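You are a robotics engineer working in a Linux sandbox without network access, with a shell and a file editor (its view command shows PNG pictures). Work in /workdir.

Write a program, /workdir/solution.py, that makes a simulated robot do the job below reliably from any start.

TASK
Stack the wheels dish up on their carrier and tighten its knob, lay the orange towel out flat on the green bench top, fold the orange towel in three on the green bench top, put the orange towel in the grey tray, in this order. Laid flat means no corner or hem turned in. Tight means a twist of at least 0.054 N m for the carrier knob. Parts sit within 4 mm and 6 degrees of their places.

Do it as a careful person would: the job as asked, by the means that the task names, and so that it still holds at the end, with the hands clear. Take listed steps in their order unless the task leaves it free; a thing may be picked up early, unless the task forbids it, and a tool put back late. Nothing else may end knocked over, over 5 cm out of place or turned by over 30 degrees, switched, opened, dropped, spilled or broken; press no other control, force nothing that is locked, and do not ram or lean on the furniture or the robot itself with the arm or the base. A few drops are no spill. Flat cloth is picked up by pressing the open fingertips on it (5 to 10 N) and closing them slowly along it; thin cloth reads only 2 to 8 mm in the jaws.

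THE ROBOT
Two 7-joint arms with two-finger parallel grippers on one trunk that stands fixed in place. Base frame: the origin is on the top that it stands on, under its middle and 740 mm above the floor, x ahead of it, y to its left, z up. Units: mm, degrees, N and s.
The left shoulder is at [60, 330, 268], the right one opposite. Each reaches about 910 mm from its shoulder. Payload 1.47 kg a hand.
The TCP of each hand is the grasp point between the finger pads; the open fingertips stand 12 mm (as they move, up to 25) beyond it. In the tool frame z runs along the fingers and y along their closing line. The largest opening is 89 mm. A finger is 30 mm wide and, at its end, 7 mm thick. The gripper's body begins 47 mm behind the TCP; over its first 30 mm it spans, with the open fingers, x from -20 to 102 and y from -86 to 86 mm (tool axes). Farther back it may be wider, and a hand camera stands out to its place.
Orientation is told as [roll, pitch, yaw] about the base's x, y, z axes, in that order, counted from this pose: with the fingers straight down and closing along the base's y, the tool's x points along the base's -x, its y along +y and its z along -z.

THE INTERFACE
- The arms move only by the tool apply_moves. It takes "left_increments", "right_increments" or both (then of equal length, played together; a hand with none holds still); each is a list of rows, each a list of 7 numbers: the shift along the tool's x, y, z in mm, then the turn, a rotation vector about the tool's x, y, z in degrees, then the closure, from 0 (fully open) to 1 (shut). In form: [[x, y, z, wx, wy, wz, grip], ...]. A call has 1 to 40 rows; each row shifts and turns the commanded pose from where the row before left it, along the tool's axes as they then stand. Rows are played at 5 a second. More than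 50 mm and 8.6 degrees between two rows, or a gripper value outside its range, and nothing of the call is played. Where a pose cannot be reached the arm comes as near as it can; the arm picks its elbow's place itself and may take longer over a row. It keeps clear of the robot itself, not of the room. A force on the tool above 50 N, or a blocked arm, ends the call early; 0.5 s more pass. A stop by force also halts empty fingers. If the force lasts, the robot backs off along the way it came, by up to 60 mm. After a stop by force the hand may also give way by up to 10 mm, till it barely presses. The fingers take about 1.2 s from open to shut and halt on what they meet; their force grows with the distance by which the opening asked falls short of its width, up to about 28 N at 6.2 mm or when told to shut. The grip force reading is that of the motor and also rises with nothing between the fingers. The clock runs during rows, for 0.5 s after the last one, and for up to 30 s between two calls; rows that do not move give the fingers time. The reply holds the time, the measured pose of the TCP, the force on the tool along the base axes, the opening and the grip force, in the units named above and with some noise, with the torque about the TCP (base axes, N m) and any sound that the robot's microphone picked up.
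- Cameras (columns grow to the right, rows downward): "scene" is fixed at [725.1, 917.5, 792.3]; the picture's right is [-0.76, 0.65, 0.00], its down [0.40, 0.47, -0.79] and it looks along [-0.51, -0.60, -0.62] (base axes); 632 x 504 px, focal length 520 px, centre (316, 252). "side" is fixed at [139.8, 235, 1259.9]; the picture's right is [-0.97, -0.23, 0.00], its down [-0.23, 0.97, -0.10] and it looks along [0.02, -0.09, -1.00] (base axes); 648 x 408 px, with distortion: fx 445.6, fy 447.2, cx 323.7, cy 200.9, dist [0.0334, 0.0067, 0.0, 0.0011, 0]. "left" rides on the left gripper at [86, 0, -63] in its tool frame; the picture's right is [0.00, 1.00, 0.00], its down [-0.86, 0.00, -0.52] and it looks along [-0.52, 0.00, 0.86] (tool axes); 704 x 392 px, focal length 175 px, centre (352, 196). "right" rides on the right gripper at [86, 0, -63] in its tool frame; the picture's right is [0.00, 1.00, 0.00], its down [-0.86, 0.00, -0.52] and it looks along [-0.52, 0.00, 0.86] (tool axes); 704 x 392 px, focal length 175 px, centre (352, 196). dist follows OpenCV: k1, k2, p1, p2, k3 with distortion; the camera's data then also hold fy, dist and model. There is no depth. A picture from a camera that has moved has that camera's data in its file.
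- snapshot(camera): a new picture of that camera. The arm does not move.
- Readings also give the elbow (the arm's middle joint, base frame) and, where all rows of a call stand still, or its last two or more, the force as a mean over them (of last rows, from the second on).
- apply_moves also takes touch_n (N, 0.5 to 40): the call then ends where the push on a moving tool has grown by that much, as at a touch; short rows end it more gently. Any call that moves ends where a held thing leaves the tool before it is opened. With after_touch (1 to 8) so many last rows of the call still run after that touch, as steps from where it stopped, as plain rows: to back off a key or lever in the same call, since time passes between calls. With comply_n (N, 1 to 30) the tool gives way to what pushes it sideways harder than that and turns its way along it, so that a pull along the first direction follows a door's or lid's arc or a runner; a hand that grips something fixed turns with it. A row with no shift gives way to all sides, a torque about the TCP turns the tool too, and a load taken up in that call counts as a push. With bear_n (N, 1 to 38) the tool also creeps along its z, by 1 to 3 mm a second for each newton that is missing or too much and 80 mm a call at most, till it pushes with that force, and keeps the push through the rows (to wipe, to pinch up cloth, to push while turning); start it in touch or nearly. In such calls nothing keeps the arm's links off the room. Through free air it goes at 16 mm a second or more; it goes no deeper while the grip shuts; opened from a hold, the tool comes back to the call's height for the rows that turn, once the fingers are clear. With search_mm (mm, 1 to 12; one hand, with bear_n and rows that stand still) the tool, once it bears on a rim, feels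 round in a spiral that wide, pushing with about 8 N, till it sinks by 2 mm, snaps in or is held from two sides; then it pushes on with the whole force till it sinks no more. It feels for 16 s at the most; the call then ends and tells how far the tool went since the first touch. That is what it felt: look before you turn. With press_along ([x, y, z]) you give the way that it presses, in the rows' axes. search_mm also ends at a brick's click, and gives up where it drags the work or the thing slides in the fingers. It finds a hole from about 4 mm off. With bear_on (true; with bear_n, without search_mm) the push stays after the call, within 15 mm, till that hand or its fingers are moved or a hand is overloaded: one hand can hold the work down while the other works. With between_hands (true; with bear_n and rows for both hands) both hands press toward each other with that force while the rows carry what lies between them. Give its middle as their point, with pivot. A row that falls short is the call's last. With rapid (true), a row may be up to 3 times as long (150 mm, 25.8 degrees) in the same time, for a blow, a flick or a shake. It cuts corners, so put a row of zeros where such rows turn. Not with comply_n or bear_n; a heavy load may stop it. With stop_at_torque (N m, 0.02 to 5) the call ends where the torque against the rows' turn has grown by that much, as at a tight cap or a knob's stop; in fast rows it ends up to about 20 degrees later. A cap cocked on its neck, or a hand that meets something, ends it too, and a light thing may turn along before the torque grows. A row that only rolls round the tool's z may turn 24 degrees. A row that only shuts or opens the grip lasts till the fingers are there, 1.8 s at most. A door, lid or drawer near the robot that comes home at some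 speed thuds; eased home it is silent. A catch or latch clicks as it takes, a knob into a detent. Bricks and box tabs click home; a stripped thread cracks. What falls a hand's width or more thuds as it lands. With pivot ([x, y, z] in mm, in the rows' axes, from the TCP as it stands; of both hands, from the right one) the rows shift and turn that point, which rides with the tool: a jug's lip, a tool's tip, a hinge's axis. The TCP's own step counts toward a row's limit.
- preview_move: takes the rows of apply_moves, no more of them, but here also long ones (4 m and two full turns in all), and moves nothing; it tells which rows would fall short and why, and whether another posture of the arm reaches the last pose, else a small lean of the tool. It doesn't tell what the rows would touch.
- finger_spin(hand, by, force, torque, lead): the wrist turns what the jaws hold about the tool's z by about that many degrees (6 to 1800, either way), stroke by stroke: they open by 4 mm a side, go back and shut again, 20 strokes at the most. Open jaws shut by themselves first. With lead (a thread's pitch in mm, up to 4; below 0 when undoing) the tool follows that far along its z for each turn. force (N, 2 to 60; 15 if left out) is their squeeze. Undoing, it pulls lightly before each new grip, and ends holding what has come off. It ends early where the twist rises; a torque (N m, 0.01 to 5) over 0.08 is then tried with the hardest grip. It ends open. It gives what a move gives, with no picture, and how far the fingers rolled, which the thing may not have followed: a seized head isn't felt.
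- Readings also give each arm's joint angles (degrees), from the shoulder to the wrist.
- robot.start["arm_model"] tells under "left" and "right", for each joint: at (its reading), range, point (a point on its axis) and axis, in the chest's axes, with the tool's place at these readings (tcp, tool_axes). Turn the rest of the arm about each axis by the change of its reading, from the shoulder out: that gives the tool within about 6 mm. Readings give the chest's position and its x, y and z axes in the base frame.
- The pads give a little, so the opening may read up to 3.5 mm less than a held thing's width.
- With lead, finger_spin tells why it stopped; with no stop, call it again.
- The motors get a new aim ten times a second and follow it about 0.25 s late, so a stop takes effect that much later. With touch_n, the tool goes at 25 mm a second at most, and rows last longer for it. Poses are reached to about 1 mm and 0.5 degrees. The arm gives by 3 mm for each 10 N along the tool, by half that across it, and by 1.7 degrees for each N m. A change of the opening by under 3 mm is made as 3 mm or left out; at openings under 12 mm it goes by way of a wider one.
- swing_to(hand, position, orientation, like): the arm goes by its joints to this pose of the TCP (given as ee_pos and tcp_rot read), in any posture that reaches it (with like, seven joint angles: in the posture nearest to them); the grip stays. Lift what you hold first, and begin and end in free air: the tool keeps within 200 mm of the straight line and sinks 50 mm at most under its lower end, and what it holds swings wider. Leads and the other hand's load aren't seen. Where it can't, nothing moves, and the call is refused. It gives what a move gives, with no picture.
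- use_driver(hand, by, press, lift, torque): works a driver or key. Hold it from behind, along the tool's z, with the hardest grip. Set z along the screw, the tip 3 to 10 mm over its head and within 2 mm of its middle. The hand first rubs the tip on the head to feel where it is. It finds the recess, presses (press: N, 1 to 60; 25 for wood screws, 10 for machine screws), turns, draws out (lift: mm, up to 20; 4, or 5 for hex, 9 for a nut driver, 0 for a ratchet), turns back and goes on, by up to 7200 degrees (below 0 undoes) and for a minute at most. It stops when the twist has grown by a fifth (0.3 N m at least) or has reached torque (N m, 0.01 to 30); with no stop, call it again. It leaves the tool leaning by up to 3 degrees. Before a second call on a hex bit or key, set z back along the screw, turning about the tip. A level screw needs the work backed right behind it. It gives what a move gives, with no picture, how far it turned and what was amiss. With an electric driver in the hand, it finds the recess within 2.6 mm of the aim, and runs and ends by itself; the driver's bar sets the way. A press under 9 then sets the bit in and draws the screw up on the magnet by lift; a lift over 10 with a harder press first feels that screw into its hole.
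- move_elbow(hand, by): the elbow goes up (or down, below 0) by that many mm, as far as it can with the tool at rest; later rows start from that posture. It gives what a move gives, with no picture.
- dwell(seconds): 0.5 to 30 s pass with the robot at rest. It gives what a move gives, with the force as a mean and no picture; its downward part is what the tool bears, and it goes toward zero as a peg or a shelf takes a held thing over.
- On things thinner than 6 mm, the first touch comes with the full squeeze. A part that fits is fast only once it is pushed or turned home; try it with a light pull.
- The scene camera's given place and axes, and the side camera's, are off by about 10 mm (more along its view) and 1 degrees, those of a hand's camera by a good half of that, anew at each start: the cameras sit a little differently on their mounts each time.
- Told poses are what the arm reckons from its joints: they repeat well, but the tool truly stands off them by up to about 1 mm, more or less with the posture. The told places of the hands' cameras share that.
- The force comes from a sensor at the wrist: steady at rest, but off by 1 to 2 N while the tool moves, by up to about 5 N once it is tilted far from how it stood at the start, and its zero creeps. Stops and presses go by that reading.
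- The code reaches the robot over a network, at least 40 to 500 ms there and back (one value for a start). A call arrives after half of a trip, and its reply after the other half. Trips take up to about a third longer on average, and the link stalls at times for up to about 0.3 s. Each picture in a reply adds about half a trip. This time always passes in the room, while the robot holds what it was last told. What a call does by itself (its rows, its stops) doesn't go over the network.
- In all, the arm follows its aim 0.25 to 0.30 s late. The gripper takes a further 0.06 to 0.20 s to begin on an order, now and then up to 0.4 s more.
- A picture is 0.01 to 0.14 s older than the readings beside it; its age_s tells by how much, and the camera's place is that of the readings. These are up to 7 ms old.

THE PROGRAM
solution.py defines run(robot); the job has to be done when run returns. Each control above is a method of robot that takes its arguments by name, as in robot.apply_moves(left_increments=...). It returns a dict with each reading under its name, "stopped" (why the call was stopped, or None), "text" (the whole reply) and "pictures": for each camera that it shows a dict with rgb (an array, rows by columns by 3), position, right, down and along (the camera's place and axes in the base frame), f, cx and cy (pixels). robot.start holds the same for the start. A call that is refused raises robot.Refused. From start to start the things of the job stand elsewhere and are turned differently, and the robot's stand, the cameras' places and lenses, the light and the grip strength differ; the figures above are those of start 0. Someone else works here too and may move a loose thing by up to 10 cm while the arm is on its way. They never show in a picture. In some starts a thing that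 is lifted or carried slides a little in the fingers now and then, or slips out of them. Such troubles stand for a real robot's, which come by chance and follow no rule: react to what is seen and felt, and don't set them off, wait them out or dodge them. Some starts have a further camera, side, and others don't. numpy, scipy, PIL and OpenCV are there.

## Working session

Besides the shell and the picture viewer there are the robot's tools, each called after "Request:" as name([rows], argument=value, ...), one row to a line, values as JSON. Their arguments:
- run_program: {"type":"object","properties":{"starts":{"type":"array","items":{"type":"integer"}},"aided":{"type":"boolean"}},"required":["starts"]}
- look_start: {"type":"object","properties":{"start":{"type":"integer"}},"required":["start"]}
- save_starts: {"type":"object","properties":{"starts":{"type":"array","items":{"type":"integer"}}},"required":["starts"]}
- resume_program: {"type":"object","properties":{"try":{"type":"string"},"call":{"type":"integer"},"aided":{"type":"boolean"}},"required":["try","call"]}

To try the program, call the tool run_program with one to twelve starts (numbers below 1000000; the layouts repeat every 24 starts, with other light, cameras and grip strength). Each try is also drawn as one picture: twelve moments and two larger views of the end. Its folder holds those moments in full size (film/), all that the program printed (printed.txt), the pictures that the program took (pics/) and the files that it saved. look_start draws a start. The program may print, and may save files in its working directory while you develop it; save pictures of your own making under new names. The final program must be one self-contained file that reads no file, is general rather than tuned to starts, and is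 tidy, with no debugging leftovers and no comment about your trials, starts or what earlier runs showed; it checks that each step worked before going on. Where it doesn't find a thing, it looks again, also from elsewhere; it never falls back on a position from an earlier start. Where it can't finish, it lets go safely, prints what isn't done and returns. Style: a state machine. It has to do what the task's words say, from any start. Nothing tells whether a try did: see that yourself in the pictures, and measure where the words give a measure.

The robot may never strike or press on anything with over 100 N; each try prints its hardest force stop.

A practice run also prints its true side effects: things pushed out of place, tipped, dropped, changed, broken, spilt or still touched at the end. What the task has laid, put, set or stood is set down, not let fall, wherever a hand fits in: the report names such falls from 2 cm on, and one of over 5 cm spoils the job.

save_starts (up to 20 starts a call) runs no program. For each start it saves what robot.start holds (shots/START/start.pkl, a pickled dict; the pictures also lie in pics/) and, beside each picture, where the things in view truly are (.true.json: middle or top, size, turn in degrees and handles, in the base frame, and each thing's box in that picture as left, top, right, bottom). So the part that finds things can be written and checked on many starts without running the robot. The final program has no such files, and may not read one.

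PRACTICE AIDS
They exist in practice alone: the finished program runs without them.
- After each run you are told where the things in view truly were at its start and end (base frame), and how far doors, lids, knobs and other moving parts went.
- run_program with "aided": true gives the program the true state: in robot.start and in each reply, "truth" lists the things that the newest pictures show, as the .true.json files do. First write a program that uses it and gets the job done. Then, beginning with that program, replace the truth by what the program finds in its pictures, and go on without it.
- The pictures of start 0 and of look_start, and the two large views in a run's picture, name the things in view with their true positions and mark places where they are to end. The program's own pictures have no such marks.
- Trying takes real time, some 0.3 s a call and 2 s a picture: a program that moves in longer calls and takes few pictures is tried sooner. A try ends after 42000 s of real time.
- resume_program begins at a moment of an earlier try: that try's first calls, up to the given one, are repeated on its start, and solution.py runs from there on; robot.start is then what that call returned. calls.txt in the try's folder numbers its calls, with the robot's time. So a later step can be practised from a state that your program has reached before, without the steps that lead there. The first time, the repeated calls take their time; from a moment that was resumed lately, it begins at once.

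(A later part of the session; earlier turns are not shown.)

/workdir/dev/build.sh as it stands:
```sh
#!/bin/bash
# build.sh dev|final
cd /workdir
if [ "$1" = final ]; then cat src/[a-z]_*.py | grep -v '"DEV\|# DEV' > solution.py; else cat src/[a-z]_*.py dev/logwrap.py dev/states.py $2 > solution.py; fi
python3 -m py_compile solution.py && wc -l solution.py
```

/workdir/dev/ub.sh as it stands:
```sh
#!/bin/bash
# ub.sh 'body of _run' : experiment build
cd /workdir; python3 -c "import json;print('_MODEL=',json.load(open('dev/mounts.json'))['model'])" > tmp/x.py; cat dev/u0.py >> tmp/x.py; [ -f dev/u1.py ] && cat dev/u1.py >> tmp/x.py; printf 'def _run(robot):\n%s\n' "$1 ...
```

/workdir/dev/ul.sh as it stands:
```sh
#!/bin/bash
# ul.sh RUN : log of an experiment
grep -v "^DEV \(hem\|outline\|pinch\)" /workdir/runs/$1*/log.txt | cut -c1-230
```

```bash
cd /workdir && cat src/f_towel.py | head -420
```

```text
# --------------------------------------------------------------------------------- the towel

HEM_INSET = 12.0  # of a pinch, from the edge of the cloth
CREASE_AT = 115.0  # a third of the towel's length, less what the bends take up
STRIP_HANG = 240.0  # of the folded towel, held by one end
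SCOOPS = ((10.0, 62.0), (-25.0, 52.0), (-20.0, 66.0), (20.0, 56.0), (-20.0, 58.0))  # twist and opening, tried in turn
MOST_DRAGS, FLAT_WITHIN, FOLD_SLACK = 4, 3.0, 30.0
ROUNDING = 8.5  # the bluntness that even a flat corner may show

# The two corners of a short hem, the blunter one, and by how many mm the hem misses lying flat (below 0 where it does).
Hem = namedtuple("Hem", "left right blunter flaw")


def corner_hold(corner, line):
    """A hold just inside the corner, across whichever of its sides runs more nearly along the line."""
    turn = min((wrap(bearing(arm) - line, 180.0) for arm in corner.arms), key=abs)
    return Hold(corner.point + corner.inward * (17.0 if corner.merit > 0.6 else 23.0), line + turn)


def pair_merit(outline, one, two):
    """How much two corners look like the ends of one short hem."""
    line, apart = two.point - one.point, length(two.point - one.point)
    aimed = [max(arm @ unit(way * line) for arm in corner.arms) for corner, way in ((one, 1), (two, -1))]
    steps = (one.index - two.index) % len(outline.points)
    run = Outline.STEP * min(steps, len(outline.points) - steps)
    whole = math.exp(-((apart - TOWEL_WIDTH) / 14.0) ** 2 - ((run - apart) / 25.0) ** 2)
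    return (one.merit + two.merit + 0.4 * sum(aimed) + whole
            - max(run - 290.0, 0.0) / 70.0 - max(170.0 - run, 0.0) / 50.0 - max(apart - 275.0, 0.0) / 100.0)


def ends_of(oblong):
    """The middles of the two short sides, by their bearings."""
    return {end: oblong.centre + compass(end) * oblong.length / 2 for end in (oblong.angle, oblong.angle + 180.0)}


def lift_stations(station, middle, hang):
    """Stations that draw a lying cloth up over its middle without dragging it."""
    return [np.array([*(station[:2] + part * (middle - station[:2])), z, station[3], 0.94 * station[4]])
            for part, z in ((0.0, station[2] + 35.0), (0.3, 0.55 * hang), (1.0, hang + 10.0))]


def fold_shifts(way, travel):
    """Shifts that carry a crease `travel` along the way, high enough to lift the trailing layer off the rest."""
    return [np.array([*(compass(way) * run), z]) for run, z in (
        (5.0, 25.0), (50.0, 60.0), (110.0, 92.0), (travel - 74.0, 80.0), (travel - 39.0, 57.0), (travel - 12.0, 27.0), (travel, 8.0))]


class TowelWork:
    """The states that lay the towel out, fold it and put it in the tray."""

    def __init__(self, cell):
        self.cell, self.arms = cell, cell.arms
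        self.outline = self.shape = self.clasp = self.hung_hem = None
        self.lay_side = self.lay_way = self.drag_way = 0.0
        self.drags = self.scoops = 0
        self.leeway = -15.0  # grows with each lift of the open towel: lifts crease it, till a small flaw is the lesser evil
        self.ways_tried = []  # of laying down what the hands hold
        self.spreads = []  # how much of the towel lay open at each lift by two corners
        self.flaws = []  # by how much it missed lying flat, each time since it was laid down
        self.next_hem = np.zeros(2)  # the direction of the hem by which it is best lifted
        self.was_brushed = self.was_held_lengthwise = False
        self.lies_flat = self.was_flat = self.is_pleated = self.is_stowed = False

    # Sensing.

    def see_towel(self):
        cell = self.cell
        if cell.towel is None:
            raise Setback("the towel is not in view")
        long_way = self.shape.angle if self.shape else 0.0
        size = (TOWEL_WIDTH, TOWEL_LENGTH / 3) if self.is_pleated else (TOWEL_LENGTH, TOWEL_WIDTH)
        for z in (245.0, 300.0):
            view = cell.look_down_on(oblong_corners(Oblong(cell.towel, long_way, *size), -30.0), z)
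            self.outline = Outline(view, cell.towel, cell.floor(cell.towel) + (6.0 if self.is_pleated else 2.0))
            moved = length(self.outline.box.centre - cell.towel)
            cell.towel, long_way = self.outline.box[:2]
            if self.outline.is_whole and moved < 90.0:
                break
        self.shape = self.outline.box
        cell.notice_moves(view)
        print("DEV outline", np.round([*cell.towel, *self.outline.box[1:], self.outline.area / 910.0]), self.outline.is_whole)

    def see_hem(self, way):
        """The short hem on that side, from right above it, where a raised edge does not look longer."""
        box = self.shape
        strip = Oblong(box.centre + compass(way) * box.length / 2, way, 0.0, box.width)
        outline = Outline(self.cell.look_down_on(oblong_corners(strip, -30.0), 170.0, ahead=75.0), box.centre)
        left, right = outline.tip(way + 45.0), outline.tip(way - 45.0)
        blunter = max(outline.square_tip(way + 45.0), outline.square_tip(way - 45.0), key=lambda tip: tip.bluntness)
        flaws = (TOWEL_WIDTH - 14.0 - length(left - right), outline.shortfalls(left, right).max() - 7.0,
                 blunter.bluntness - ROUNDING, -3.0 - self.cell.clearance(resampled([left, right], 20)).min())
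        print("DEV hem", round(way), np.round(flaws), round(blunter.way))
        return Hem(left, right, blunter, max(flaws))

    def spread(self):
        """The share of the towel's area that its outline covers."""
        return self.outline.area / (TOWEL_LENGTH * TOWEL_WIDTH)

    def is_spread(self):
        """Whether the towel is nearly all open, and nearly all on the free bench."""
        return (self.spread() > 0.85 and -24.0 < self.shape.width - TOWEL_WIDTH < 36.0
                and self.cell.clearance(self.outline.points).min() > -25.0)

    def is_flat(self):
        """Whether all four sides are full and all four corners square. If not, the worse hem is to trail or hang."""
        ahead, behind = self.see_hem(self.drag_way), self.see_hem(self.drag_way + 180.0)
        side_flaw = TOWEL_LENGTH - 14.0 - min(length(ahead.left - behind.right), length(ahead.right - behind.left))
        self.flaws.append(max(ahead.flaw, behind.flaw, side_flaw))
        print("DEV flat", np.round([length(ahead.left - behind.right), length(ahead.right - behind.left)]), round(self.flaws[-1], 1))
        if ahead.flaw > max(behind.flaw, 0.0):
            self.drag_way += 180.0
        self.next_hem = compass(self.drag_way)
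        self.hung_hem = min(ahead, behind, key=lambda hem: hem.left @ compass(self.lay_way) + hem.right @ compass(self.lay_way))
        return self.flaws[-1] < FLAT_WITHIN * (self.drags > 1) + max(self.leeway, 0.0)

    def is_folded(self):
        """Whether the outline is that of the towel folded in three."""
        box = self.outline.box
        print("DEV shape", np.round(box[2:]), round(self.outline.area / (box.length * box.width), 3))
        return (max(abs(box.length - TOWEL_WIDTH), abs(box.width - TOWEL_LENGTH / 3)) < FOLD_SLACK
                and self.outline.area > (box.length - 0.6 * FOLD_SLACK) * (box.width - 0.6 * FOLD_SLACK))

    def lies_in_tray(self):
        return self.cell.tray is not None and tray_outline(self.cell.tray).gap(self.outline.points).max() < 6.0

    def may_lay_again(self):
        return any(map(self.arms.holds, HANDS)) and len(self.ways_tried) < 4

    def may_stow_again(self):
        return self.may_lay_again() and self.clasp.is_holding()

    # Planning.

    def has_creased_corner(self):
        """Whether a corner has stayed turned in though it hung from the open towel."""
        return (self.is_spread() and self.drags > 0 and self.spreads[-1:] > [0.85]
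                and self.hung_hem.blunter.bluntness > ROUNDING + FLAT_WITHIN)

    def is_worth_smoothing(self):
        """Whether the towel lies open, and has no gross flaw or crease that the last drag left as it was."""
        is_stubborn = (len(self.flaws) > 1 and abs(self.flaws[-1] - self.flaws[-2]) < 6.0
                       and (self.flaws[-1] > 10.0 or self.has_creased_corner()))
        return self.is_spread() and self.drags < MOST_DRAGS and not is_stubborn and not self.was_held_lengthwise

    def stronger_remedy(self):
        return State.BRUSH_CORNER if self.has_creased_corner() and not self.was_brushed else State.LIFT_TOWEL

    def idle_lifts(self):
        """How many lifts in a row have not opened the towel any further."""
        gains = [spread > max(self.spreads[:index], default=0.0) + 0.03 for index, spread in enumerate(self.spreads)]
        return gains[::-1].index(True)

    def corner_pairs(self):
        """(merit, clasp) for the pairs of corners that look most like the ends of a short hem."""
        corners, change = self.outline.corners(), 0.2 + 0.3 * min(self.idle_lifts() + len(self.flaws), 2)
        pairs = sorted(((pair_merit(self.outline, one, two) + change * self.next_hem @ unit(one.point + two.point - 2 * self.cell.towel),
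                         one, two) for one, two in product(corners, corners)
                        if length(one.point - two.point) > 140.0 and abs(wrap(bearing(one.point - two.point) - 90.0)) < 100.0),
                       key=lambda pair: -pair[0])
        for merit, one, two in pairs[:5]:
            line = bearing(one.point - two.point)
            yield merit, plan_clasp(self.cell, {"left": corner_hold(one, line), "right": corner_hold(two, line)})

    def long_sides(self):
        """(merit, clasp) for the long sides. One that is turned in runs less straight, and falls open if it hangs."""
        box, outline = self.shape, self.outline
        for way in (box.angle + 90.0, box.angle - 90.0):
            bend = outline.shortfalls(outline.tip(way + 45.0), outline.tip(way - 45.0))[2:-2].std()
            for clasp in self.hem_clasps(Oblong(box.centre, way, box.width, box.length), way + 180.0, 16.0, (25.0, 45.0)):
                yield 5.0 + 0.8 * self.next_hem @ compass(way) - 0.3 * min(bend, 4.0), clasp

    def choose_clasp(self):
        """A short hem; a long side where that has not helped; a single corner where nothing else has."""
        cell, idle, spread = self.cell, self.idle_lifts(), self.spread()
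        options = [(0.5 * corner.merit, plan_clasp(cell, {hand: corner_hold(corner, bearing(corner.inward) + 90.0)}))
                   for corner in self.outline.corners() for hand in HANDS]
        options += [(-0.5, plan_clasp(cell, {hand: Hold(cell.towel, 90.0)})) for hand in HANDS]
        if idle < (2 if spread < 0.65 else 7):
            options += self.corner_pairs()
        if idle in (1, 2, 5) and 0.65 < spread < 0.94 and self.shape.length > TOWEL_LENGTH - 36.0:
            options += self.long_sides()
        print("DEV corners", idle, [(round(merit, 1), round(clasp.score)) for merit, clasp in options if len(clasp.holds) == 2])
        return max(options, key=lambda pair: pair[0] + 0.012 * pair[1].score + 0.03 * min(pair[1].score + 35.0, 0.0))[1]

    def inside_hem(self, point, inward, inset):
        """The point on the line through the given one that lies `inset` inside the outline."""
        line = point + np.outer(np.arange(-20.0, 45.0), compass(inward))
        return next((place for place in line if self.outline.depth(place) >= 0.0), point) + inset * compass(inward)

    def hem_clasps(self, box, inward, inset, margins, onward=()):
        """Two-handed clasps of the hem from which `inward` leads over the cloth, each margin in from its ends."""
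        middle = box.centre - compass(inward) * box.length / 2
        for hem in (hem for hem in (wrap(inward + 90.0), wrap(inward - 90.0)) if abs(wrap(hem - 90.0)) < 110.0):
            for margin in margins:
                ends = {hand: middle + SIDE[hand] * compass(hem) * (box.width / 2 - margin) for hand in HANDS}
                clasp = plan_clasp(self.cell, {hand: Hold(self.inside_hem(ends[hand], inward, inset), hem) for hand in HANDS}, onward)
                clasp.score -= 0.3 * (margin - margins[0])
                yield clasp

    def free_run(self, box, way, most):
        """How far, up to `most`, the towel can move this way and stay clear of things."""
        hem, runs = resampled(oblong_corners(box._replace(angle=way))[:2], 20), np.arange(5.0, most + 1.0, 5.0)
        least = min(14.0, self.cell.clearance(hem).min() - 3.0)
        clear = self.cell.clearance(hem + runs[:, None, None] * compass(way)).min(1) > least
        return runs[np.logical_and.accumulate(clear)].max(initial=0.0)

    def doubt_of(self, way):
        """What speaks against laying the towel down along a way that has failed."""
        return 60.0 * sum(abs(wrap(way - tried)) < 15.0 for tried in self.ways_tried)

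    def lay_options(self, site):
        """(merit, way, stations) for laying the hanging towel on the site, best with room to drag it back."""
        hem, span = self.clasp.station[3:]
        ends = hem + wrap(site.angle + 90.0 - hem, 180.0) + np.array([-180.0, 0.0, 180.0])
        for end in ends[(np.abs(wrap(ends - 90.0)) < 112.0) & (np.abs(ends - hem) <= 180.0)] if span else ends:
            for merit, way in ((0.0, end + self.lay_side), (-55.0, end - self.lay_side)):
                for beyond in {0.0, self.free_run(site, way, 45.0 - self.free_run(site, way + 180.0, 25.0))}:
                    lay = lay_stations(site.centre + beyond * compass(way), way, end, span, site.length)
                    stations = [*approach(self.clasp, self.clasp.station, lay[0], site.length), *lay]
                    ease = self.clasp.plan(stations)[0]
                    yield merit + 0.2 * beyond + ease + 2.0 * min(ease + 8.0, 0.0) - self.doubt_of(way), way, stations

    def choose_lay(self):
        """(site, way, stations); a poorer site is weighed only while it could still win."""
        size = (TOWEL_WIDTH, TOWEL_LENGTH) if self.was_held_lengthwise else (TOWEL_LENGTH, TOWEL_WIDTH)
        best = (-math.inf,)
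        for score, site in sorted(lay_sites(self.cell, *size), key=lambda pair: -pair[0]):
            if score - 8.0 > best[0]:
                merit, way, stations = max(self.lay_options(site), key=lambda option: option[0])
                best = max(best, (score + merit, site, way, stations), key=lambda option: option[0])
        return best[1:]

    def drag_option(self, way):
        """(run, clasp) for drawing the towel along this way by the hem on that side."""
        clasp = max(self.hem_clasps(self.shape, way + 180.0, 30.0, (30.0, 50.0)), key=lambda clasp: clasp.score)
        return clasp.slide_range(way, self.free_run(self.shape, way, 45.0)) * (clasp.score > -70.0), clasp

    def scoop_options(self, edges):
        """Every way to scoop at these edges, each given under its bearing from the strip."""
        return [Scoop(self.cell, hand, edges[end], end, side, *SCOOPS[self.scoops % len(SCOOPS)])
                for hand, end, side in product(HANDS, edges, (-1.0, 1.0))]

    def stow_option(self, scoop, start, way):
        """(merit, stations to the tray, stations into it) for laying the hanging strip down along this way.

        Its tail is drawn over the tray's rim, which keeps it from tucking under. The fingertips stay
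        just off the tray's floor, which they would drag along.
        """
        cell, way = self.cell, way - scoop.skew
        ahead = azimuth(scoop.hand, cell.tray.centre) - scoop.to_hem[scoop.hand]
        lay = lay_stations(cell.tray.centre + 7.0 * compass(way), way, ahead + wrap(way - ahead), 0.0, TOWEL_WIDTH, scoop.gathered, 56.0)
        lay[:, 2] += np.where(lay[:, 2] > 20.0, TRAY_HEIGHT, TRAY_FLOOR + 2.0)
        lay = np.insert(lay, -1, raised(lay[-1], 7.0), axis=0)
        there = [*approach(scoop, start, lay[0], STRIP_HANG), raised(lay[0], 20.0)]
        cramped = (0.1 * max(-cell.bench.margin(lay[0]), 0.0) + 0.5 * max(110.0 - length(lay[0, :2] - cell.carrier), 0.0)
                   + 0.25 * max(115.0 - min(post.gap(lay[0]) for post in TRUNK + PEDESTALS), 0.0))
        return scoop.plan([start, *there, *lay])[0] - cramped - 0.02 * abs(lay[0, 3] - start[3]), there, lay

    def stow_way(self, scoop):
        """(merit, way) of the better direction in which to lay the strip into the tray."""
        start, angle = lift_stations(scoop.station, self.shape.centre, STRIP_HANG)[-1], self.cell.tray.angle
        return max((self.stow_option(scoop, start, way)[0] - self.doubt_of(way), way) for way in (angle, angle + 180.0))

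    # States.

    def check_towel(self):
        self.see_towel()
        self.is_pleated = self.is_pleated and self.is_folded()
        self.is_stowed, self.ways_tried = self.is_pleated and self.lies_in_tray(), []
        if self.is_pleated:
            return State.DONE if self.is_stowed else State.SCOOP_TOWEL
        self.drag_way += wrap(self.shape.angle - self.drag_way, 180.0)
        self.lies_flat = self.is_spread() and self.is_flat()
        if self.lies_flat and self.drags:
            return State.FOLD_TOWEL
        return State.SMOOTH_TOWEL if self.is_worth_smoothing() else self.stronger_remedy()

    def lift_towel(self):
        """Lift the towel by its corners and let it hang out. It is to land the same side up."""
        self.leeway += self.is_spread() * (12.0 if self.was_flat else 3.0)
        has_collapsed = self.spread() < max(self.spreads, default=0.0) - 0.2
        self.spreads = self.spreads * (not has_collapsed) + [self.spread()]
        clasp = self.clasp = self.choose_clasp()
        self.spreads *= len(clasp.holds) == 2
        self.lay_side = math.copysign(90.0, wrap(bearing(clasp.station[:2] - self.cell.towel) - clasp.station[3]))
        if not clasp.take(self.outline):
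            return State.CHECK_TOWEL
        clasp.carry(lift_stations(clasp.station, self.cell.towel, TOWEL_LENGTH))
        if len(clasp.holds) == 2:
            clasp.stretch()
        if not clasp.is_holding():
            raise Setback("the towel slipped out")
        return State.LAY_TOWEL

    def regain_towel(self):
        """Go on from where the hands stand; one that has lost its grip opens and goes to wait at the side."""
        for hand in self.clasp.holds:
            if not self.arms.holds(hand):
                self.arms.grip(hand, PINCH_OPENING)
        self.clasp = self.clasp.remaining()
        if len(self.clasp.holds) == 1:
            self.cell.go(self.clasp.poses)
        return State.LAY_TOWEL

    def lay_towel(self):
        """Lay the hanging towel down on a free place."""
        self.was_held_lengthwise = self.clasp.station[4] > TOWEL_WIDTH
        site, way, stations = self.choose_lay()
        self.ways_tried.append(way)
        print("DEV site", np.round([*site.centre, site.angle, self.clasp.station[4]]))
        print("DEV side", "same" if abs(way - stations[-1][3] - self.lay_side) < 1 else "flip", round(way))
        self.clasp.carry(stations)
        self.clasp.let_go()
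        self.cell.towel, self.shape, self.next_hem = site.centre, site, compass(way + 180.0)
        self.lay_way, self.drag_way, self.drags, self.was_brushed, self.flaws = way, way + 180.0, 0, False, []
        return State.CHECK_TOWEL

    def smooth_towel(self):
        """Draw the towel along the bench by one hem, under the fingertips, so that the rest pulls straight."""
        way = self.drag_way
        run, clasp = self.drag_option(way)
        if run < 25.0 and not self.lies_flat and self.drag_option(way + 180.0)[0] > run:
            way += 180.0
            run, clasp = self.drag_option(way)
        print("DEV drag", round(way), run, round(clasp.score))
        self.drags += 1
        if run < 15.0:
            return State.FOLD_TOWEL if self.lies_flat or self.flaws[-1] < FLAT_WITHIN else self.stronger_remedy()
        if clasp.press(self.outline, 16.0, 4.5):
            clasp.slide(run * compass(way))
        return State.CHECK_TOWEL

    def brush_corner(self):
        """Brush outward over a corner that is turned in, with one hand's shut fingers."""
        corner, outward, bluntness = self.hung_hem.blunter
        run = bluntness + 20.0
        hold = Hold(corner - (bluntness + run) * compass(outward), outward + 90.0)
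        clasp = max((plan_clasp(self.cell, {hand: hold}, [run * compass(outward)]) for hand in HANDS), key=lambda clasp: clasp.score)
        self.was_brushed = True
        print("DEV brush", corner.round(), round(bluntness), round(clasp.score), clasp.slide_range(outward, run + 5.0))
        if clasp.score > -70.0 and clasp.slide_range(outward, run + 5.0) >= run and clasp.press(self.outline, 0.0, 3.0):
            clasp.brush(run * compass(outward))
        return State.CHECK_TOWEL

    def fold_towel(self):
        """Pinch up a crease a third of the way along and carry it to the far hem, which pleats the towel in three."""
        shape, options, self.scoops = self.shape, [], 0
        self.was_flat = self.was_flat or self.flaws[-1] < FLAT_WITHIN
        for way in (shape.angle, shape.angle + 180.0):
            strip = Oblong(shape.centre + compass(way) * TOWEL_LENGTH / 3, way + 90.0, TOWEL_WIDTH, TOWEL_LENGTH / 3)
            in_reach = max(scoop.score for scoop in self.scoop_options(ends_of(strip)))
            shifts = fold_shifts(way, shape.length - CREASE_AT - 12.0)
            for clasp in self.hem_clasps(shape, way, CREASE_AT, (25.0, 45.0, 60.0), shifts[2::2]):
                clasp.wrists, stations = Clasp.UNTWISTED, [shifted(clasp.station, by) for by in shifts]
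                options.append((clasp.score + clasp.plan(stations)[0] + 0.5 * in_reach, clasp, stations, strip))
        _, clasp, stations, strip = max(options, key=lambda option: option[0])
        print("DEV fold", round(strip.angle - 90), round(clasp.score), round(clasp.station[4]))
        if clasp.take(self.outline):
            clasp.carry(stations, step=16.0)
            clasp.let_go()
            self.cell.towel, self.shape, self.is_pleated = strip.centre, strip, True
            self.leeway = max(self.leeway, 0.0)
        return State.CHECK_TOWEL

    def scoop_towel(self):
        """Take the folded towel by one end and let it hang."""
        cell, shape = self.cell, self.shape
        if not self.scoops:
            cell.look_at_tray()
        edges = {end: self.inside_hem(edge, end + 180.0, 0.0) for end, edge in ends_of(shape).items()}
        scoop = self.clasp = max(self.scoop_options(edges), key=lambda scoop: scoop.score + self.stow_way(scoop)[0])
        print("DEV stow", scoop.hand, round(scoop.station[3]), round(scoop.score), np.round(self.stow_way(scoop)))
        self.scoops += 1
        if not scoop.take(self.outline):
            return State.CHECK_TOWEL
        high = lift_stations(scoop.station, shape.centre, STRIP_HANG)[1:]
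        scoop.go_on_from_here()
        scoop.carry(high, step=24.0)
        if not scoop.is_holding():
            raise Setback("a layer of the towel slipped out")
        return State.STOW_TOWEL

    def stow_towel(self):
        """Bring the hanging strip to the tray, see that the tray is still there, and lay the strip into it."""
        cell, scoop = self.cell, self.clasp
        scoop.go_on_from_here()
        way = self.stow_way(scoop)[1]
        self.ways_tried.append(way)
        scoop.carry(self.stow_option(scoop, scoop.station, way)[1])
        cell.notice_moves(cell.look(scoop.hand))
        way += wrap(cell.tray.angle - way, 180.0)
        scoop.carry(self.stow_option(scoop, scoop.station, way)[2], step=20.0)
        scoop.let_go(lean=scoop.poses[scoop.hand][4:])
        cell.towel = cell.tray.centre
        return State.CHECK_TRAY

    def check_tray(self):
        cell = self.cell
        self.outline = Outline(cell.look_at_tray(), cell.towel, TRAY_FLOOR + 6.0)
        self.is_stowed = self.is_folded() and self.lies_in_tray()
        print("DEV outline", np.round([*self.outline.box.centre, *self.outline.box[1:], self.outline.area / 910.0]), self.is_stowed)
        return State.DONE if self.is_stowed else State.CHECK_TOWEL
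```

```bash
cd /workdir && dev/ub.sh '    T=_fresh(robot,31).towel; tip=_judge(T,"before"); _pull(T,tip); tip=_judge(T,"pull")' && python3 -c "import ast;ast.parse(open('solution.py').read())" && echo built
```

```text
2628 solution.py
built
```

Request:
resume_program(try="042_start31", call=342, aided=true)

```text
start 31: the program ran to its end; ended at 833 s after 35 calls; force stops 0; side effects: none; picture: runs/044_start31/film.png
truly, at the start (base frame, mm): wheel carrier middle [419.0, 278.0, 64.0], turned 156.0 degrees; dish wheel middle [319.0, 76.0, 13.0], turned 172.0 degrees; dish wheel middle [163.0, 77.0, 13.0], turned 6.0 degrees; dish wheel middle [258.0, 315.0, 13.0], turned -42.0 degrees; dish wheel middle [229.0, 216.0, 13.0], turned 127.0 degrees; carrier knob middle [441.0, 116.0, 9.0], turned 95.0 degrees; orange towel middle [344.0, -176.0, 13.0], its own corners [[296.0, -246.0, 1.0], [262.0, -158.0, 1.0], [496.0, -143.0, 4.0], [399.0, -209.0, 9.0]], 38% lying open; green bench top top [180.0, -120.0, 0.0], turned 90.0 degrees; grey tray top [315.0, -448.0, 4.0], turned 116.0 degrees; grey tray middle [315.0, -448.0, 13.0], turned 116.0 degrees
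truly, at the end (base frame, mm): wheel carrier middle [419.0, 277.0, 64.0], turned 156.0 degrees; dish wheel middle [419.0, 278.0, 79.0], turned 172.0 degrees; dish wheel middle [419.0, 277.0, 105.0], turned 5.0 degrees; dish wheel middle [420.0, 278.0, 27.0], turned 162.0 degrees; dish wheel middle [420.0, 277.0, 53.0], turned 127.0 degrees; carrier knob middle [419.0, 277.0, 126.0], turned -31.0 degrees; orange towel middle [231.0, 36.0, 3.0], its own corners [[393.0, 174.0, 1.0], [362.0, -37.0, 1.0], [104.0, -128.0, 1.0], [63.0, 111.0, 22.0]], 85% lying open; green bench top top [180.0, -120.0, 0.0], turned 90.0 degrees; grey tray top [315.0, -448.0, 4.0], turned 116.0 degrees
```

```bash
cd /workdir && dev/ul.sh 044 | tail -22; python3 dev/upics.py 044 400 -70 90
```

```text
RESULT before blunt [26, 13] flaw [18, 4] sides 3 23 [[437, 140, 1], [410, -83, 1], [93, -130, 1], [96, 114, 21]] 0.99 # 8
pull: pin right -4.0
DEV unwind right -67
forces {'right': array([-0.3,  0.5,  1.9]), 'left': array([-1.3,  1.9,  9.5])}
[-1.2  1.1  1.8] [ 1.9 -1.5  6.3]
[-0.4  0.5  0.7] [ 1.3 -0.5  7.5]
[-0.4  0.6  0.8] [ 1.4 -0.9  7.9]
RESULT pull blunt [25, 11] flaw [37, 2] sides 10 41 [[393, 174, 1], [362, -37, 1], [104, -128, 1], [63, 111, 22]] 0.85 # 35
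```

View /workdir/tmp/a.png

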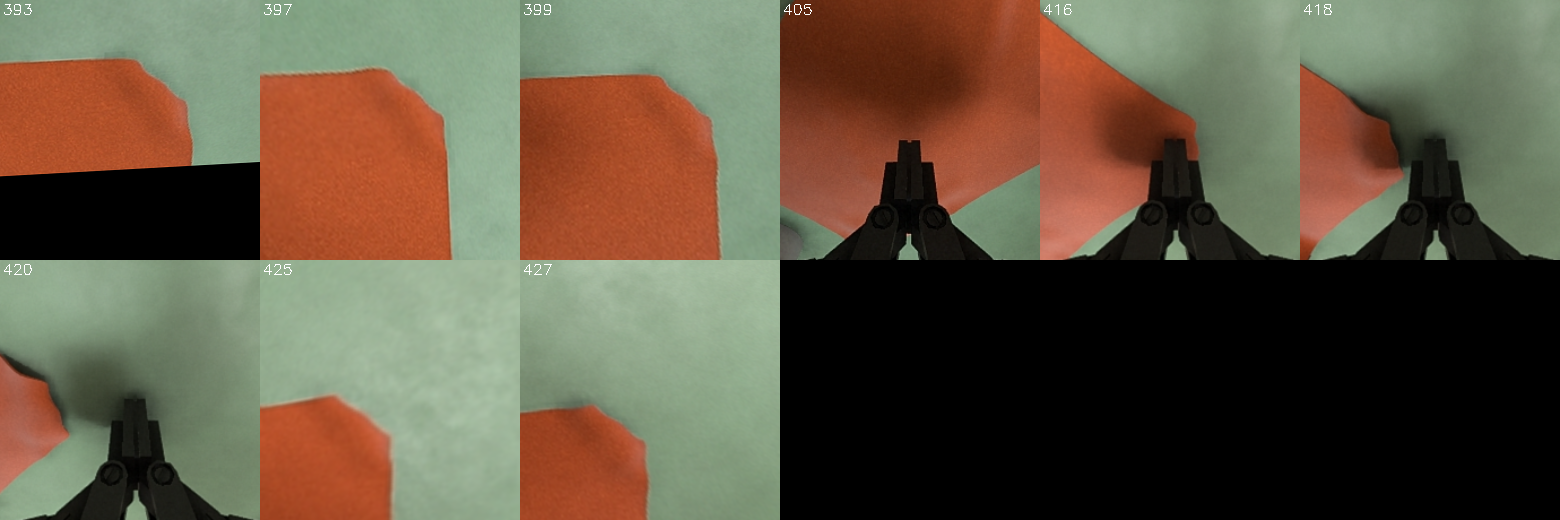

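```bash
cd /workdir && cat src/e_cloth.py
```

```text
# ---------------------------------------------------------------------------- handling cloth

TIP = (0.0, 0.0, tip_length(0.0))
PINCH_OPENING, PINCH_FORCE = 34.0, 6.5
GIVE = 0.3  # of the arm, in mm for each N
FIRM_PINCH = 1.8  # in the jaws; with less, they have only the tip of a bend, which slips out
SCOOP_TRIAL = (25.0, 65.0)  # how far a scooped end is drawn back and up, to see that it all comes along

# Where a hand pinches the cloth, and the bearing of the hem there, from the right hand to the left.
Hold = namedtuple("Hold", "point hem")

# A station is [x, y, z, bearing, span]: the middle between the fingertips that hold a hem, the
# bearing from the right hand to the left, and their distance, which is 0 for a single hand.


def pinch_options(hand, hold, floor, blocks, onward):
    """The best poses, with their scores, in which the fingers stand on the cloth and close across its hem.

    The hand is to have room there, above there, and after each of the `onward` shifts.
    """
    side, twist, tilt = (grid.ravel() for grid in np.meshgrid(
        (0.0, 180.0), np.arange(-60.0, 61.0, 15.0), np.arange(-30.0, 31.0, 7.5)))
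    ahead = azimuth(hand, hold.point)
    heading = ahead + wrap(hold.hem + 90.0 - 90.0 * SIDE[hand] + side + twist - ahead)
    edge = TIP + np.outer(np.sign(tilt), (9.0, 0.0, 0.0))
    poses = pose_holding(at_height(hold.point, floor), edge, heading, compass(heading) * tilt[:, None])
    rooms = Body(hand, np.stack([poses, raised(poses, 60.0), *(shifted(poses, by) for by in onward)]), PINCH_OPENING).room(blocks)
    scores = (np.minimum(rooms[:2].min(0) - 15.0, 0.0) + 10.0 * np.minimum(rooms[:2].min(0) - 3.0, 0.0)
              + 0.5 * np.minimum(rooms.min(0), 0.0) - 0.2 * np.abs(twist) - 0.4 * np.abs(tilt) - side / 45.0)
    best = np.argsort(-scores)[:30]
    return poses[best], scores[best]


def pinch_doubt(cell, point):
    """What speaks against a pinch here: the bench's edge, a rigid thing between the jaws, earlier misses."""
    straddled = PINCH_OPENING / 2 + 8.0 - min((block.gap(point) for block in cell.blocks()), default=math.inf)
    return 2.0 * max(18.0 - cell.bench.margin(point), 0.0) + 300.0 * (straddled > 0.0) + 15.0 * cell.misses_at(point) ** 2


def plan_clasp(cell, holds, onward=()):
    """The best clasp for these holds; its score is 0 at best."""
    options = {hand: pinch_options(hand, hold, cell.floor(hold.point), cell.blocks(), onward) for hand, hold in holds.items()}
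    doubt = sum(pinch_doubt(cell, hold.point) for hold in holds.values())
    if len(holds) == 1:
        (hand, (poses, scores)), = options.items()
        return Clasp(cell, holds, {hand: poses[0]}, scores[0] - doubt)
    (left, left_scores), (right, right_scores) = options["left"], options["right"]
    gaps = Body("left", left[:, None], PINCH_OPENING).gap_to(Body("right", right[None], PINCH_OPENING))
    scores = left_scores[:, None] + right_scores + 2.0 * np.minimum(gaps + 8.0, 0.0)
    row, column = np.unravel_index(scores.argmax(), scores.shape)
    return Clasp(cell, holds, {"left": left[row], "right": right[column]}, scores.max() - doubt)


def cheapest_chain(costs, options, start):
    """The index of one option for each step, so that their costs and the changes between them are least."""
    changes = 0.004 * length(options[:, None] - options) ** 2
    total, came_from = costs[0] + 0.004 * length(options - start) ** 2, []
    for cost in costs[1:]:
        sums = total[:, None] + changes
        came_from.append(sums.argmin(0))
        total = sums.min(0) + cost
    chain = [total.argmin()]
    for links in reversed(came_from):
        chain.append(links[chain[-1]])
    return chain[::-1]


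def closely_spaced(stations, step=45.0):
    """The stations after the first, with more between those that lie far apart."""
    stations = np.asarray(stations, float)
    counts = np.ceil(np.abs(np.diff(stations, axis=0) * [1, 1, 1, 3, 0.5]).max(1) / step + 1e-6).astype(int)
    return np.concatenate([resampled(stations[index:index + 2], count + 1)[1:] for index, count in enumerate(counts)])


class Clasp:
    """One hand or both holding a hem."""

    WRISTS = np.array([(twist, x, y) for twist in range(-75, 76, 25) for x in range(-48, 49, 12)
                       for y in range(-48, 49, 12) if math.hypot(x, y) < 55], float)
    UNTWISTED = WRISTS[WRISTS[:, 0] == 0.0]
    LEAST_SPAN = WRIST_SPAN[0]

    def __init__(self, cell, holds, poses, score=0.0):
        self.cell, self.arms, self.holds, self.poses, self.score = cell, cell.arms, holds, dict(poses), score
        self.wrists = self.WRISTS  # the twists and leans to choose from while carrying
        tips = np.array([point_on(poses[hand], TIP) for hand in HANDS if hand in poses])
        line = tips[0, :2] - tips[-1, :2]
        hem = bearing(line) if len(holds) == 2 else next(iter(holds.values())).hem
        self.station = np.array([*tips.mean(0), hem, length(line)])
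        self.to_hem = {hand: poses[hand][3] - hem - wrap(hold.hem - hem) for hand, hold in holds.items()}

    def plan(self, stations):
        """(score, path of each hand) through the stations, with the wrists turned aside no more than needed."""
        stations = closely_spaced([self.station, *stations])
        steps, twists, leans = np.arange(len(stations)), self.wrists[:, 0], self.wrists[:, 1:]
        unease = 0.05 * np.abs(twists) + (0.06 + 0.3 * (stations[:, 2:3] < 40.0)) * length(leans)
        poses, bodies, rooms, paths, scores = {}, {}, {}, {}, {}
        for hand in self.holds:
            tips = stations[:, :3] + np.pad(SIDE[hand] * stations[:, 4:] / 2 * compass(stations[:, 3]), ((0, 0), (0, 1)))
            poses[hand] = pose_holding(tips[:, None], TIP, stations[:, 3:4] + self.to_hem[hand] + twists, leans)
            bodies[hand] = Body(hand, poses[hand], PINCH_OPENING)
            rooms[hand] = np.minimum(bodies[hand].room(self.cell.blocks()), bodies[hand].span - self.LEAST_SPAN)
        for hand in (2 * list(self.holds))[:2 * len(self.holds) - 1]:
            room, start = rooms[hand], self.poses[hand][3:] - (self.station[3] + self.to_hem[hand], 0.0, 0.0)
            if OTHER[hand] in paths:
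                other = Body(OTHER[hand], paths[OTHER[hand]][:, None], PINCH_OPENING)
                room = np.minimum(room, bodies[hand].gap_to(other) + 10.0)
            chain = cheapest_chain(unease + np.maximum(12.0 - room, 0.0), self.wrists, start)
            paths[hand] = poses[hand][steps, chain]
            scores[hand] = min(room[steps, chain].min() - 8.0, 0.0) - unease[steps, chain].mean()
        return sum(scores.values()), paths

    def carry(self, stations, step=28.0):
        score, paths = self.plan(stations)
        print("DEV carry", round(score, 1), np.round(stations[-1]))
        if score < -70.0:
            raise Setback("there is no clear way for the towel")
        if len(paths) == 1:
            self.cell.make_way(*next(iter(paths.items())))
        stopped = self.arms.follow(paths, step=step)
        if stopped or any(length(self.arms.pose(hand) - path[-1]) > 22.0 for hand, path in paths.items()):
            raise Setback(stopped or "an arm fell short with the towel")
        self.station, self.poses = np.array(stations[-1], float), {hand: path[-1] for hand, path in paths.items()}

    def shift(self, *shifts, **how):
        """Move the hands alike, by each of the shifts from where they are."""
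        return self.arms.follow({hand: [shifted(self.arms.aim[hand], by) for by in shifts] for hand in self.holds}, **how)

    def is_holding(self):
        return all(self.arms.holds(hand) for hand in self.holds)

    def press(self, outline, opening, force):
        """Set the fingertips on the cloth; tell whether it still lay there."""
        cell, arms, misses = self.cell, self.arms, self.cell.missed_pinches
        cell.missed_pinches = misses + [hold.point for hold in self.holds.values()]  # until the hands have got there
        cell.go({hand: raised(pose, 60.0) for hand, pose in self.poses.items()}, opening=opening)
        hand = next(iter(self.holds))
        if not outline.is_still_in(cell.look(hand), self.holds[hand].point):
            return False
        arms.aim.update({hand: arms.pose(hand) for hand in self.holds})
        stopped = arms.follow({hand: [raised(pose, 24.0), pose] for hand, pose in self.poses.items()}, step=(18.0, 4.0))
        if stopped:
            raise Setback(stopped)
        self.bear_down(force)
        cell.missed_pinches = misses
        print("DEV pinch", [pose.round() for pose in self.poses.values()])
        return True

    def bear_down(self, force):
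        arms = self.arms
        for _ in range(5):
            lack = {hand: force - arms.force(hand)[2] for hand in self.holds}
            if max(map(abs, lack.values())) < 2.0:
                break
            arms.follow({hand: [raised(arms.aim[hand], -GIVE * lack[hand])] for hand in self.holds})

    def take(self, outline):
        """Press the open fingertips on the cloth and close them; tell whether every hand has it firmly."""
        if not self.press(outline, PINCH_OPENING, PINCH_FORCE):
            return False
        self.shift(*[(0.0, 0.0)] * 5, opening=[*np.linspace(PINCH_OPENING, 14.0, 4)[1:], 0.0, 0.0])
        print("DEV widths", [self.arms.width(hand) for hand in self.holds])
        misses = [hold.point for hand, hold in self.holds.items() if self.arms.width(hand) < FIRM_PINCH]
        if misses:
            self.cell.missed_pinches += misses
            self.let_go()
        return not misses

    def slide_range(self, way, most):
        """How far, up to `most`, the hands have room to slide this way."""
        runs = np.arange(0.0, most + 1.0, 5.0)
        shifts = np.pad(np.outer(runs, compass(way)), ((0, 0), (0, 4)))
        room = np.min([Body(hand, pose + shifts, 16.0).room(self.cell.blocks()) for hand, pose in self.poses.items()], axis=0)
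        return runs[np.logical_and.accumulate(room >= min(room[0], 3.0))].max()

    def slide(self, by):
        """Slide the fingertips along the bench, parting a little, and lift them off."""
        apart = 4.0 * compass(self.station[3])
        goals = {hand: [shifted(self.arms.aim[hand], by + SIDE[hand] * apart)] for hand in self.holds}
        self.arms.follow(goals, step=5.0, touch_n=20.0)
        self.shift((0.0, 0.0), (0.0, 0.0, 70.0), step=20.0)

    def brush(self, by):
        """Skim the fingertips over the cloth, which turns a raised flap over, and press its crease flat."""
        clear = 1.5 + GIVE * max(self.arms.force(hand)[2] for hand in self.holds)
        self.shift((0.0, 0.0, clear), (*by, clear), (*by, 0.0), step=4.0)
        self.bear_down(6.0)
        self.arms.rest(2.0)
        self.shift((0.0, 0.0, 35.0), (0.0, 0.0, 70.0), opening=[0.0, PINCH_OPENING], step=20.0)

    def stretch(self):
        """Part the hands until the hem between them is just taut."""
        arms, outward = self.arms, compass(self.station[3]) / 2
        arms.follow({hand: [shifted(arms.aim[hand], SIDE[hand] * outward * (TOWEL_LENGTH - self.station[4]))] for hand in HANDS},
                    step=3.0, touch_n=2.0)
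        self.poses = dict(arms.aim)
        self.station[4] = length(point_on(self.poses["left"], TIP) - point_on(self.poses["right"], TIP)) - 4.0

    def let_go(self):
        self.shift((0.0, 0.0), (0.0, 0.0), (0.0, 0.0, 70.0), opening=PINCH_OPENING, step=25.0)

    def remaining(self):
        """The clasp of those hands that still hold the cloth, as they stand now."""
        arms = self.arms
        poses = {hand: arms.aim[hand] for hand in self.holds if arms.holds(hand)}
        return Clasp(self.cell, {hand: Hold(pose[:2], pose[3] - self.to_hem[hand]) for hand, pose in poses.items()}, poses)


class Scoop(Clasp):
    """One hand taking all layers at the end of a folded strip: the inner finger pins them down, and the
    outer one sweeps in along the bench from beyond their edge."""

    WRISTS = Clasp.UNTWISTED
    LEAST_SPAN = WRIST_SPAN[0] + 65.0  # sweeping the end out again may bring the wrist that much nearer
    ALL_LAYERS = (5.2, 8.7)  # in the jaws; with more, a loop props them and the lower layers fall out
    SETTLING = (0.55, 1.0)  # by which the jaws close further once the layers hang; beyond that, one has slipped out

    def __init__(self, cell, hand, edge, end, side, twist, opening):
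        """`end` is the bearing from the strip to its `edge`; `side` tells which finger is the inner one."""
        self.hand, self.edge, self.side, self.opening, outward = hand, edge, side, opening, compass(end + twist)
        self.skew = 0.42 * twist - 3.0  # the strip lands askew: by its weave, and as a twisted scoop ends off its middle
        self.step_down = 2.8 if cell.floor(edge) else 4.0  # to the outer fingertip, which must not drag the tray
        beyond = edge + (4.0 + 15.0 * abs(compass(twist)[1])) * compass(end)
        pin = at_height(beyond - opening * outward, cell.floor(edge) + 3.0)
        self.gathered = (edge - pin[:2]) @ compass(end)
        heading = azimuth(hand, pin) + wrap(end + twist - 90.0 * side - azimuth(hand, pin))
        pose = pose_holding(pin, self.inner_tip(opening), heading, self.dip(opening) * outward)
        room = Body(hand, np.stack([pose, raised(pose, 60.0)]), opening).room(cell.blocks()).min()
        score = min(room - 15.0, 0.0) + 10.0 * min(room - 3.0, cell.bench.margin(beyond) - 18.0, 0.0)
        super().__init__(cell, {hand: Hold(edge, end)}, {hand: pose}, score - 15.0 * cell.misses_at(edge) ** 2)
        self.station[:3] = pin

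    def inner_tip(self, opening):
        return 0.0, self.side * opening / 2, tip_length(opening)

    def dip(self, opening):
        """The lean that keeps the outer fingertip on the bench while the inner one stands on the layers."""
        return min(math.degrees(self.step_down / (opening + 7.0)), 8.0)

    def sweep(self, openings, lean=(0.0, 0.0)):
        """Move the jaws through these openings with the inner fingertip at rest."""
        aim = self.arms.aim[self.hand]
        pin, outward = point_on(aim, self.inner_tip(max(self.arms.opening[self.hand], 7.0))), compass(aim[3] + 90.0 * self.side)
        poses = [pose_holding(pin, self.inner_tip(width), aim[3], lean + self.dip(width) * outward) for width in np.maximum(openings, 7.0)]
        self.arms.move(self.hand, *poses, opening=openings)

    def is_holding(self):
        return self.arms.holds(self.hand) and self.ALL_LAYERS[0] < self.arms.width(self.hand) < self.ALL_LAYERS[1]

    def take(self, outline):
        """Scoop the end up and lift it a little; put it back unless all its layers come along."""
        if not self.press(outline, self.opening, 7.0):
            return False
        self.sweep([*np.arange(self.opening - 4.0, 13.0, -4.0), 0.0, 0.0])
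        shut = self.poses[self.hand] = self.arms.aim[self.hand]
        width = self.arms.width(self.hand)
        print("DEV scoop", self.arms.width(self.hand))
        if self.is_holding() and width > self.ALL_LAYERS[0] + self.SETTLING[0]:
            self.shift((*(-SCOOP_TRIAL[0] * compass(self.station[3])), SCOOP_TRIAL[1]), step=16.0)
            print("DEV scoop", self.arms.width(self.hand))
            if self.is_holding() and width - self.arms.width(self.hand) < self.SETTLING[1] and not self.left_a_layer():
                return True
        self.arms.move(self.hand, raised(shut, 2.0), step=16.0)
        self.let_go(self.opening + 8.0)
        return False

    def go_on_from_here(self):
        pose = self.poses[self.hand] = self.arms.aim[self.hand]
        self.station = np.array([*point_on(pose, TIP), pose[3] - self.to_hem[self.hand], 0.0])

    def left_a_layer(self):
        """Whether cloth still lies on the bench where the lifted end was."""
        view = self.cell.look(self.hand)
        places = self.edge + turned(level_grid((-14.0, -40.0), (-5.0, 41.0), 4.0, 0.0).reshape(-1, 3)[:, :2], self.station[3])
        points = np.column_stack([places, np.full(len(places), self.cell.floor(self.edge))])
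        print("DEV left", view.sample(view.towel_mask(), points, 0.0).mean().round(2), self.cell.robot.n)
        return view.sample(view.towel_mask(), points, 0.0).mean() > 0.8

    def let_go(self, opening=54.0, lean=(0.0, 0.0)):
        """Sweep the gathered end out flat again and lift the fingers off."""
        self.sweep([*np.arange(16.0, opening, 8.0), opening], lean)
        self.shift((0.0, 0.0, 70.0), step=25.0)


def lay_stations(centre, way, hem, span, hang, gathered=27.0, drag=24.0):
    """Stations that lay a hanging cloth down round the centre, the hands going the given way.

    So much of its length is `gathered` in the jaws, and by `drag` it is drawn along once it lies.
    """
    profile = np.array([(0.0, 1.08, drag + 36.0), (0.0, 1.01, drag + 30.0), (0.21, 0.9, drag), (0.36, 0.8, drag), (0.6, 0.6, drag),
                        (0.78, 0.42, drag), (0.93, 0.18, drag), (1.0, 0.06, 24.0), (1.0, 0.012, 0.0)])
    laid, hanging, still_to_drag = profile.T
    places = centre + np.outer(laid * (hang - gathered) - still_to_drag - hang / 2, compass(way))
    return np.column_stack([places, hanging * (hang - gathered), np.broadcast_to((hem, span), places.shape)])


def approach(clasp, start, goal, hang):
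    """Stations that bring a hanging cloth from one station to above another, clear of tray and carrier.
    A single hand goes round its shoulder, at a distance that keeps the elbow off the wall."""
    stations = resampled([start, goal], 9)
    if len(clasp.holds) == 1:
        hand, = clasp.holds
        angle, reach = resampled([(azimuth(hand, end), length(end[:2] - SHOULDER[hand][:2])) for end in (start, goal)], 9).T
        stations[1:-1, :2] = (SHOULDER[hand][:2] + compass(angle) * np.maximum(reach, 330.0)[:, None])[1:-1]
    near = [Block(station[:2], 0.0, 0.0, (station[4] / 2 + 45.0, 45.0), station[3]).gap(clasp.cell.carrier) < WHEEL_RADIUS
            for station in stations]
    stations[1:-1, 2] = hang + np.where(np.convolve(near, np.ones(5), "same")[1:-1] > 0, STACK_TOP, TRAY_HEIGHT)
    climb = stations[1, 2] - start[2]
    return [raised(start, climb / 2)] * int(climb > 20.0) + list(stations[1:-1:2])


def lay_sites(cell, hang, span):
    """(score, site): the best free place to lay the towel in each of three ranges of directions,
    clear of things and with its corners in easy reach."""
    pitch, sites = 5.0, []
    grid = level_grid((-50.0, -560.0), (600.0, 620.0), pitch, 0.0)[..., :2]
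    clearance, around = cell.clearance(grid).astype(np.float32), level_grid((-210, -210), (211, 211), pitch, 0.0)
    for angle in np.arange(-80.0, 81.0, 5.0):
        shape = Block((0.0, 0.0), 0.0, 0.0, (hang / 2, span / 2), angle).gap(around) < pitch / 2
        free = cv2.erode(clearance, shape.astype(np.uint8), borderValue=-100.0)
        score = (0.6 * np.minimum(free, 50.0) + 2.5 * np.minimum(free, 18.0) - 0.1 * abs(angle)
                 - 0.01 * length(grid - cell.towel) - 0.003 * np.maximum(np.abs(grid[..., 1]) - 270.0, 0.0) ** 2)
        for hand, corner in zip(2 * HANDS, oblong_corners(Oblong(0.0, angle, hang, span), 15.0)):
            own, other, trunk, carrier = (length(grid + corner - place[:2]) for place in (
                SHOULDER[hand], SHOULDER[OTHER[hand]], np.zeros(2), cell.carrier))
            strains = (260.0 - own, own - 620.0, 240.0 - other, 170.0 - trunk, 150.0 - carrier)
            score -= 0.003 * sum(np.maximum(strain, 0.0) ** 2 for strain in strains)
        sites.append((score.max(), Oblong(grid.reshape(-1, 2)[score.argmax()], angle, hang, span)))
    return [max(sites[first:first + 11], key=lambda site: site[0]) for first in (0, 11, 22)]
```

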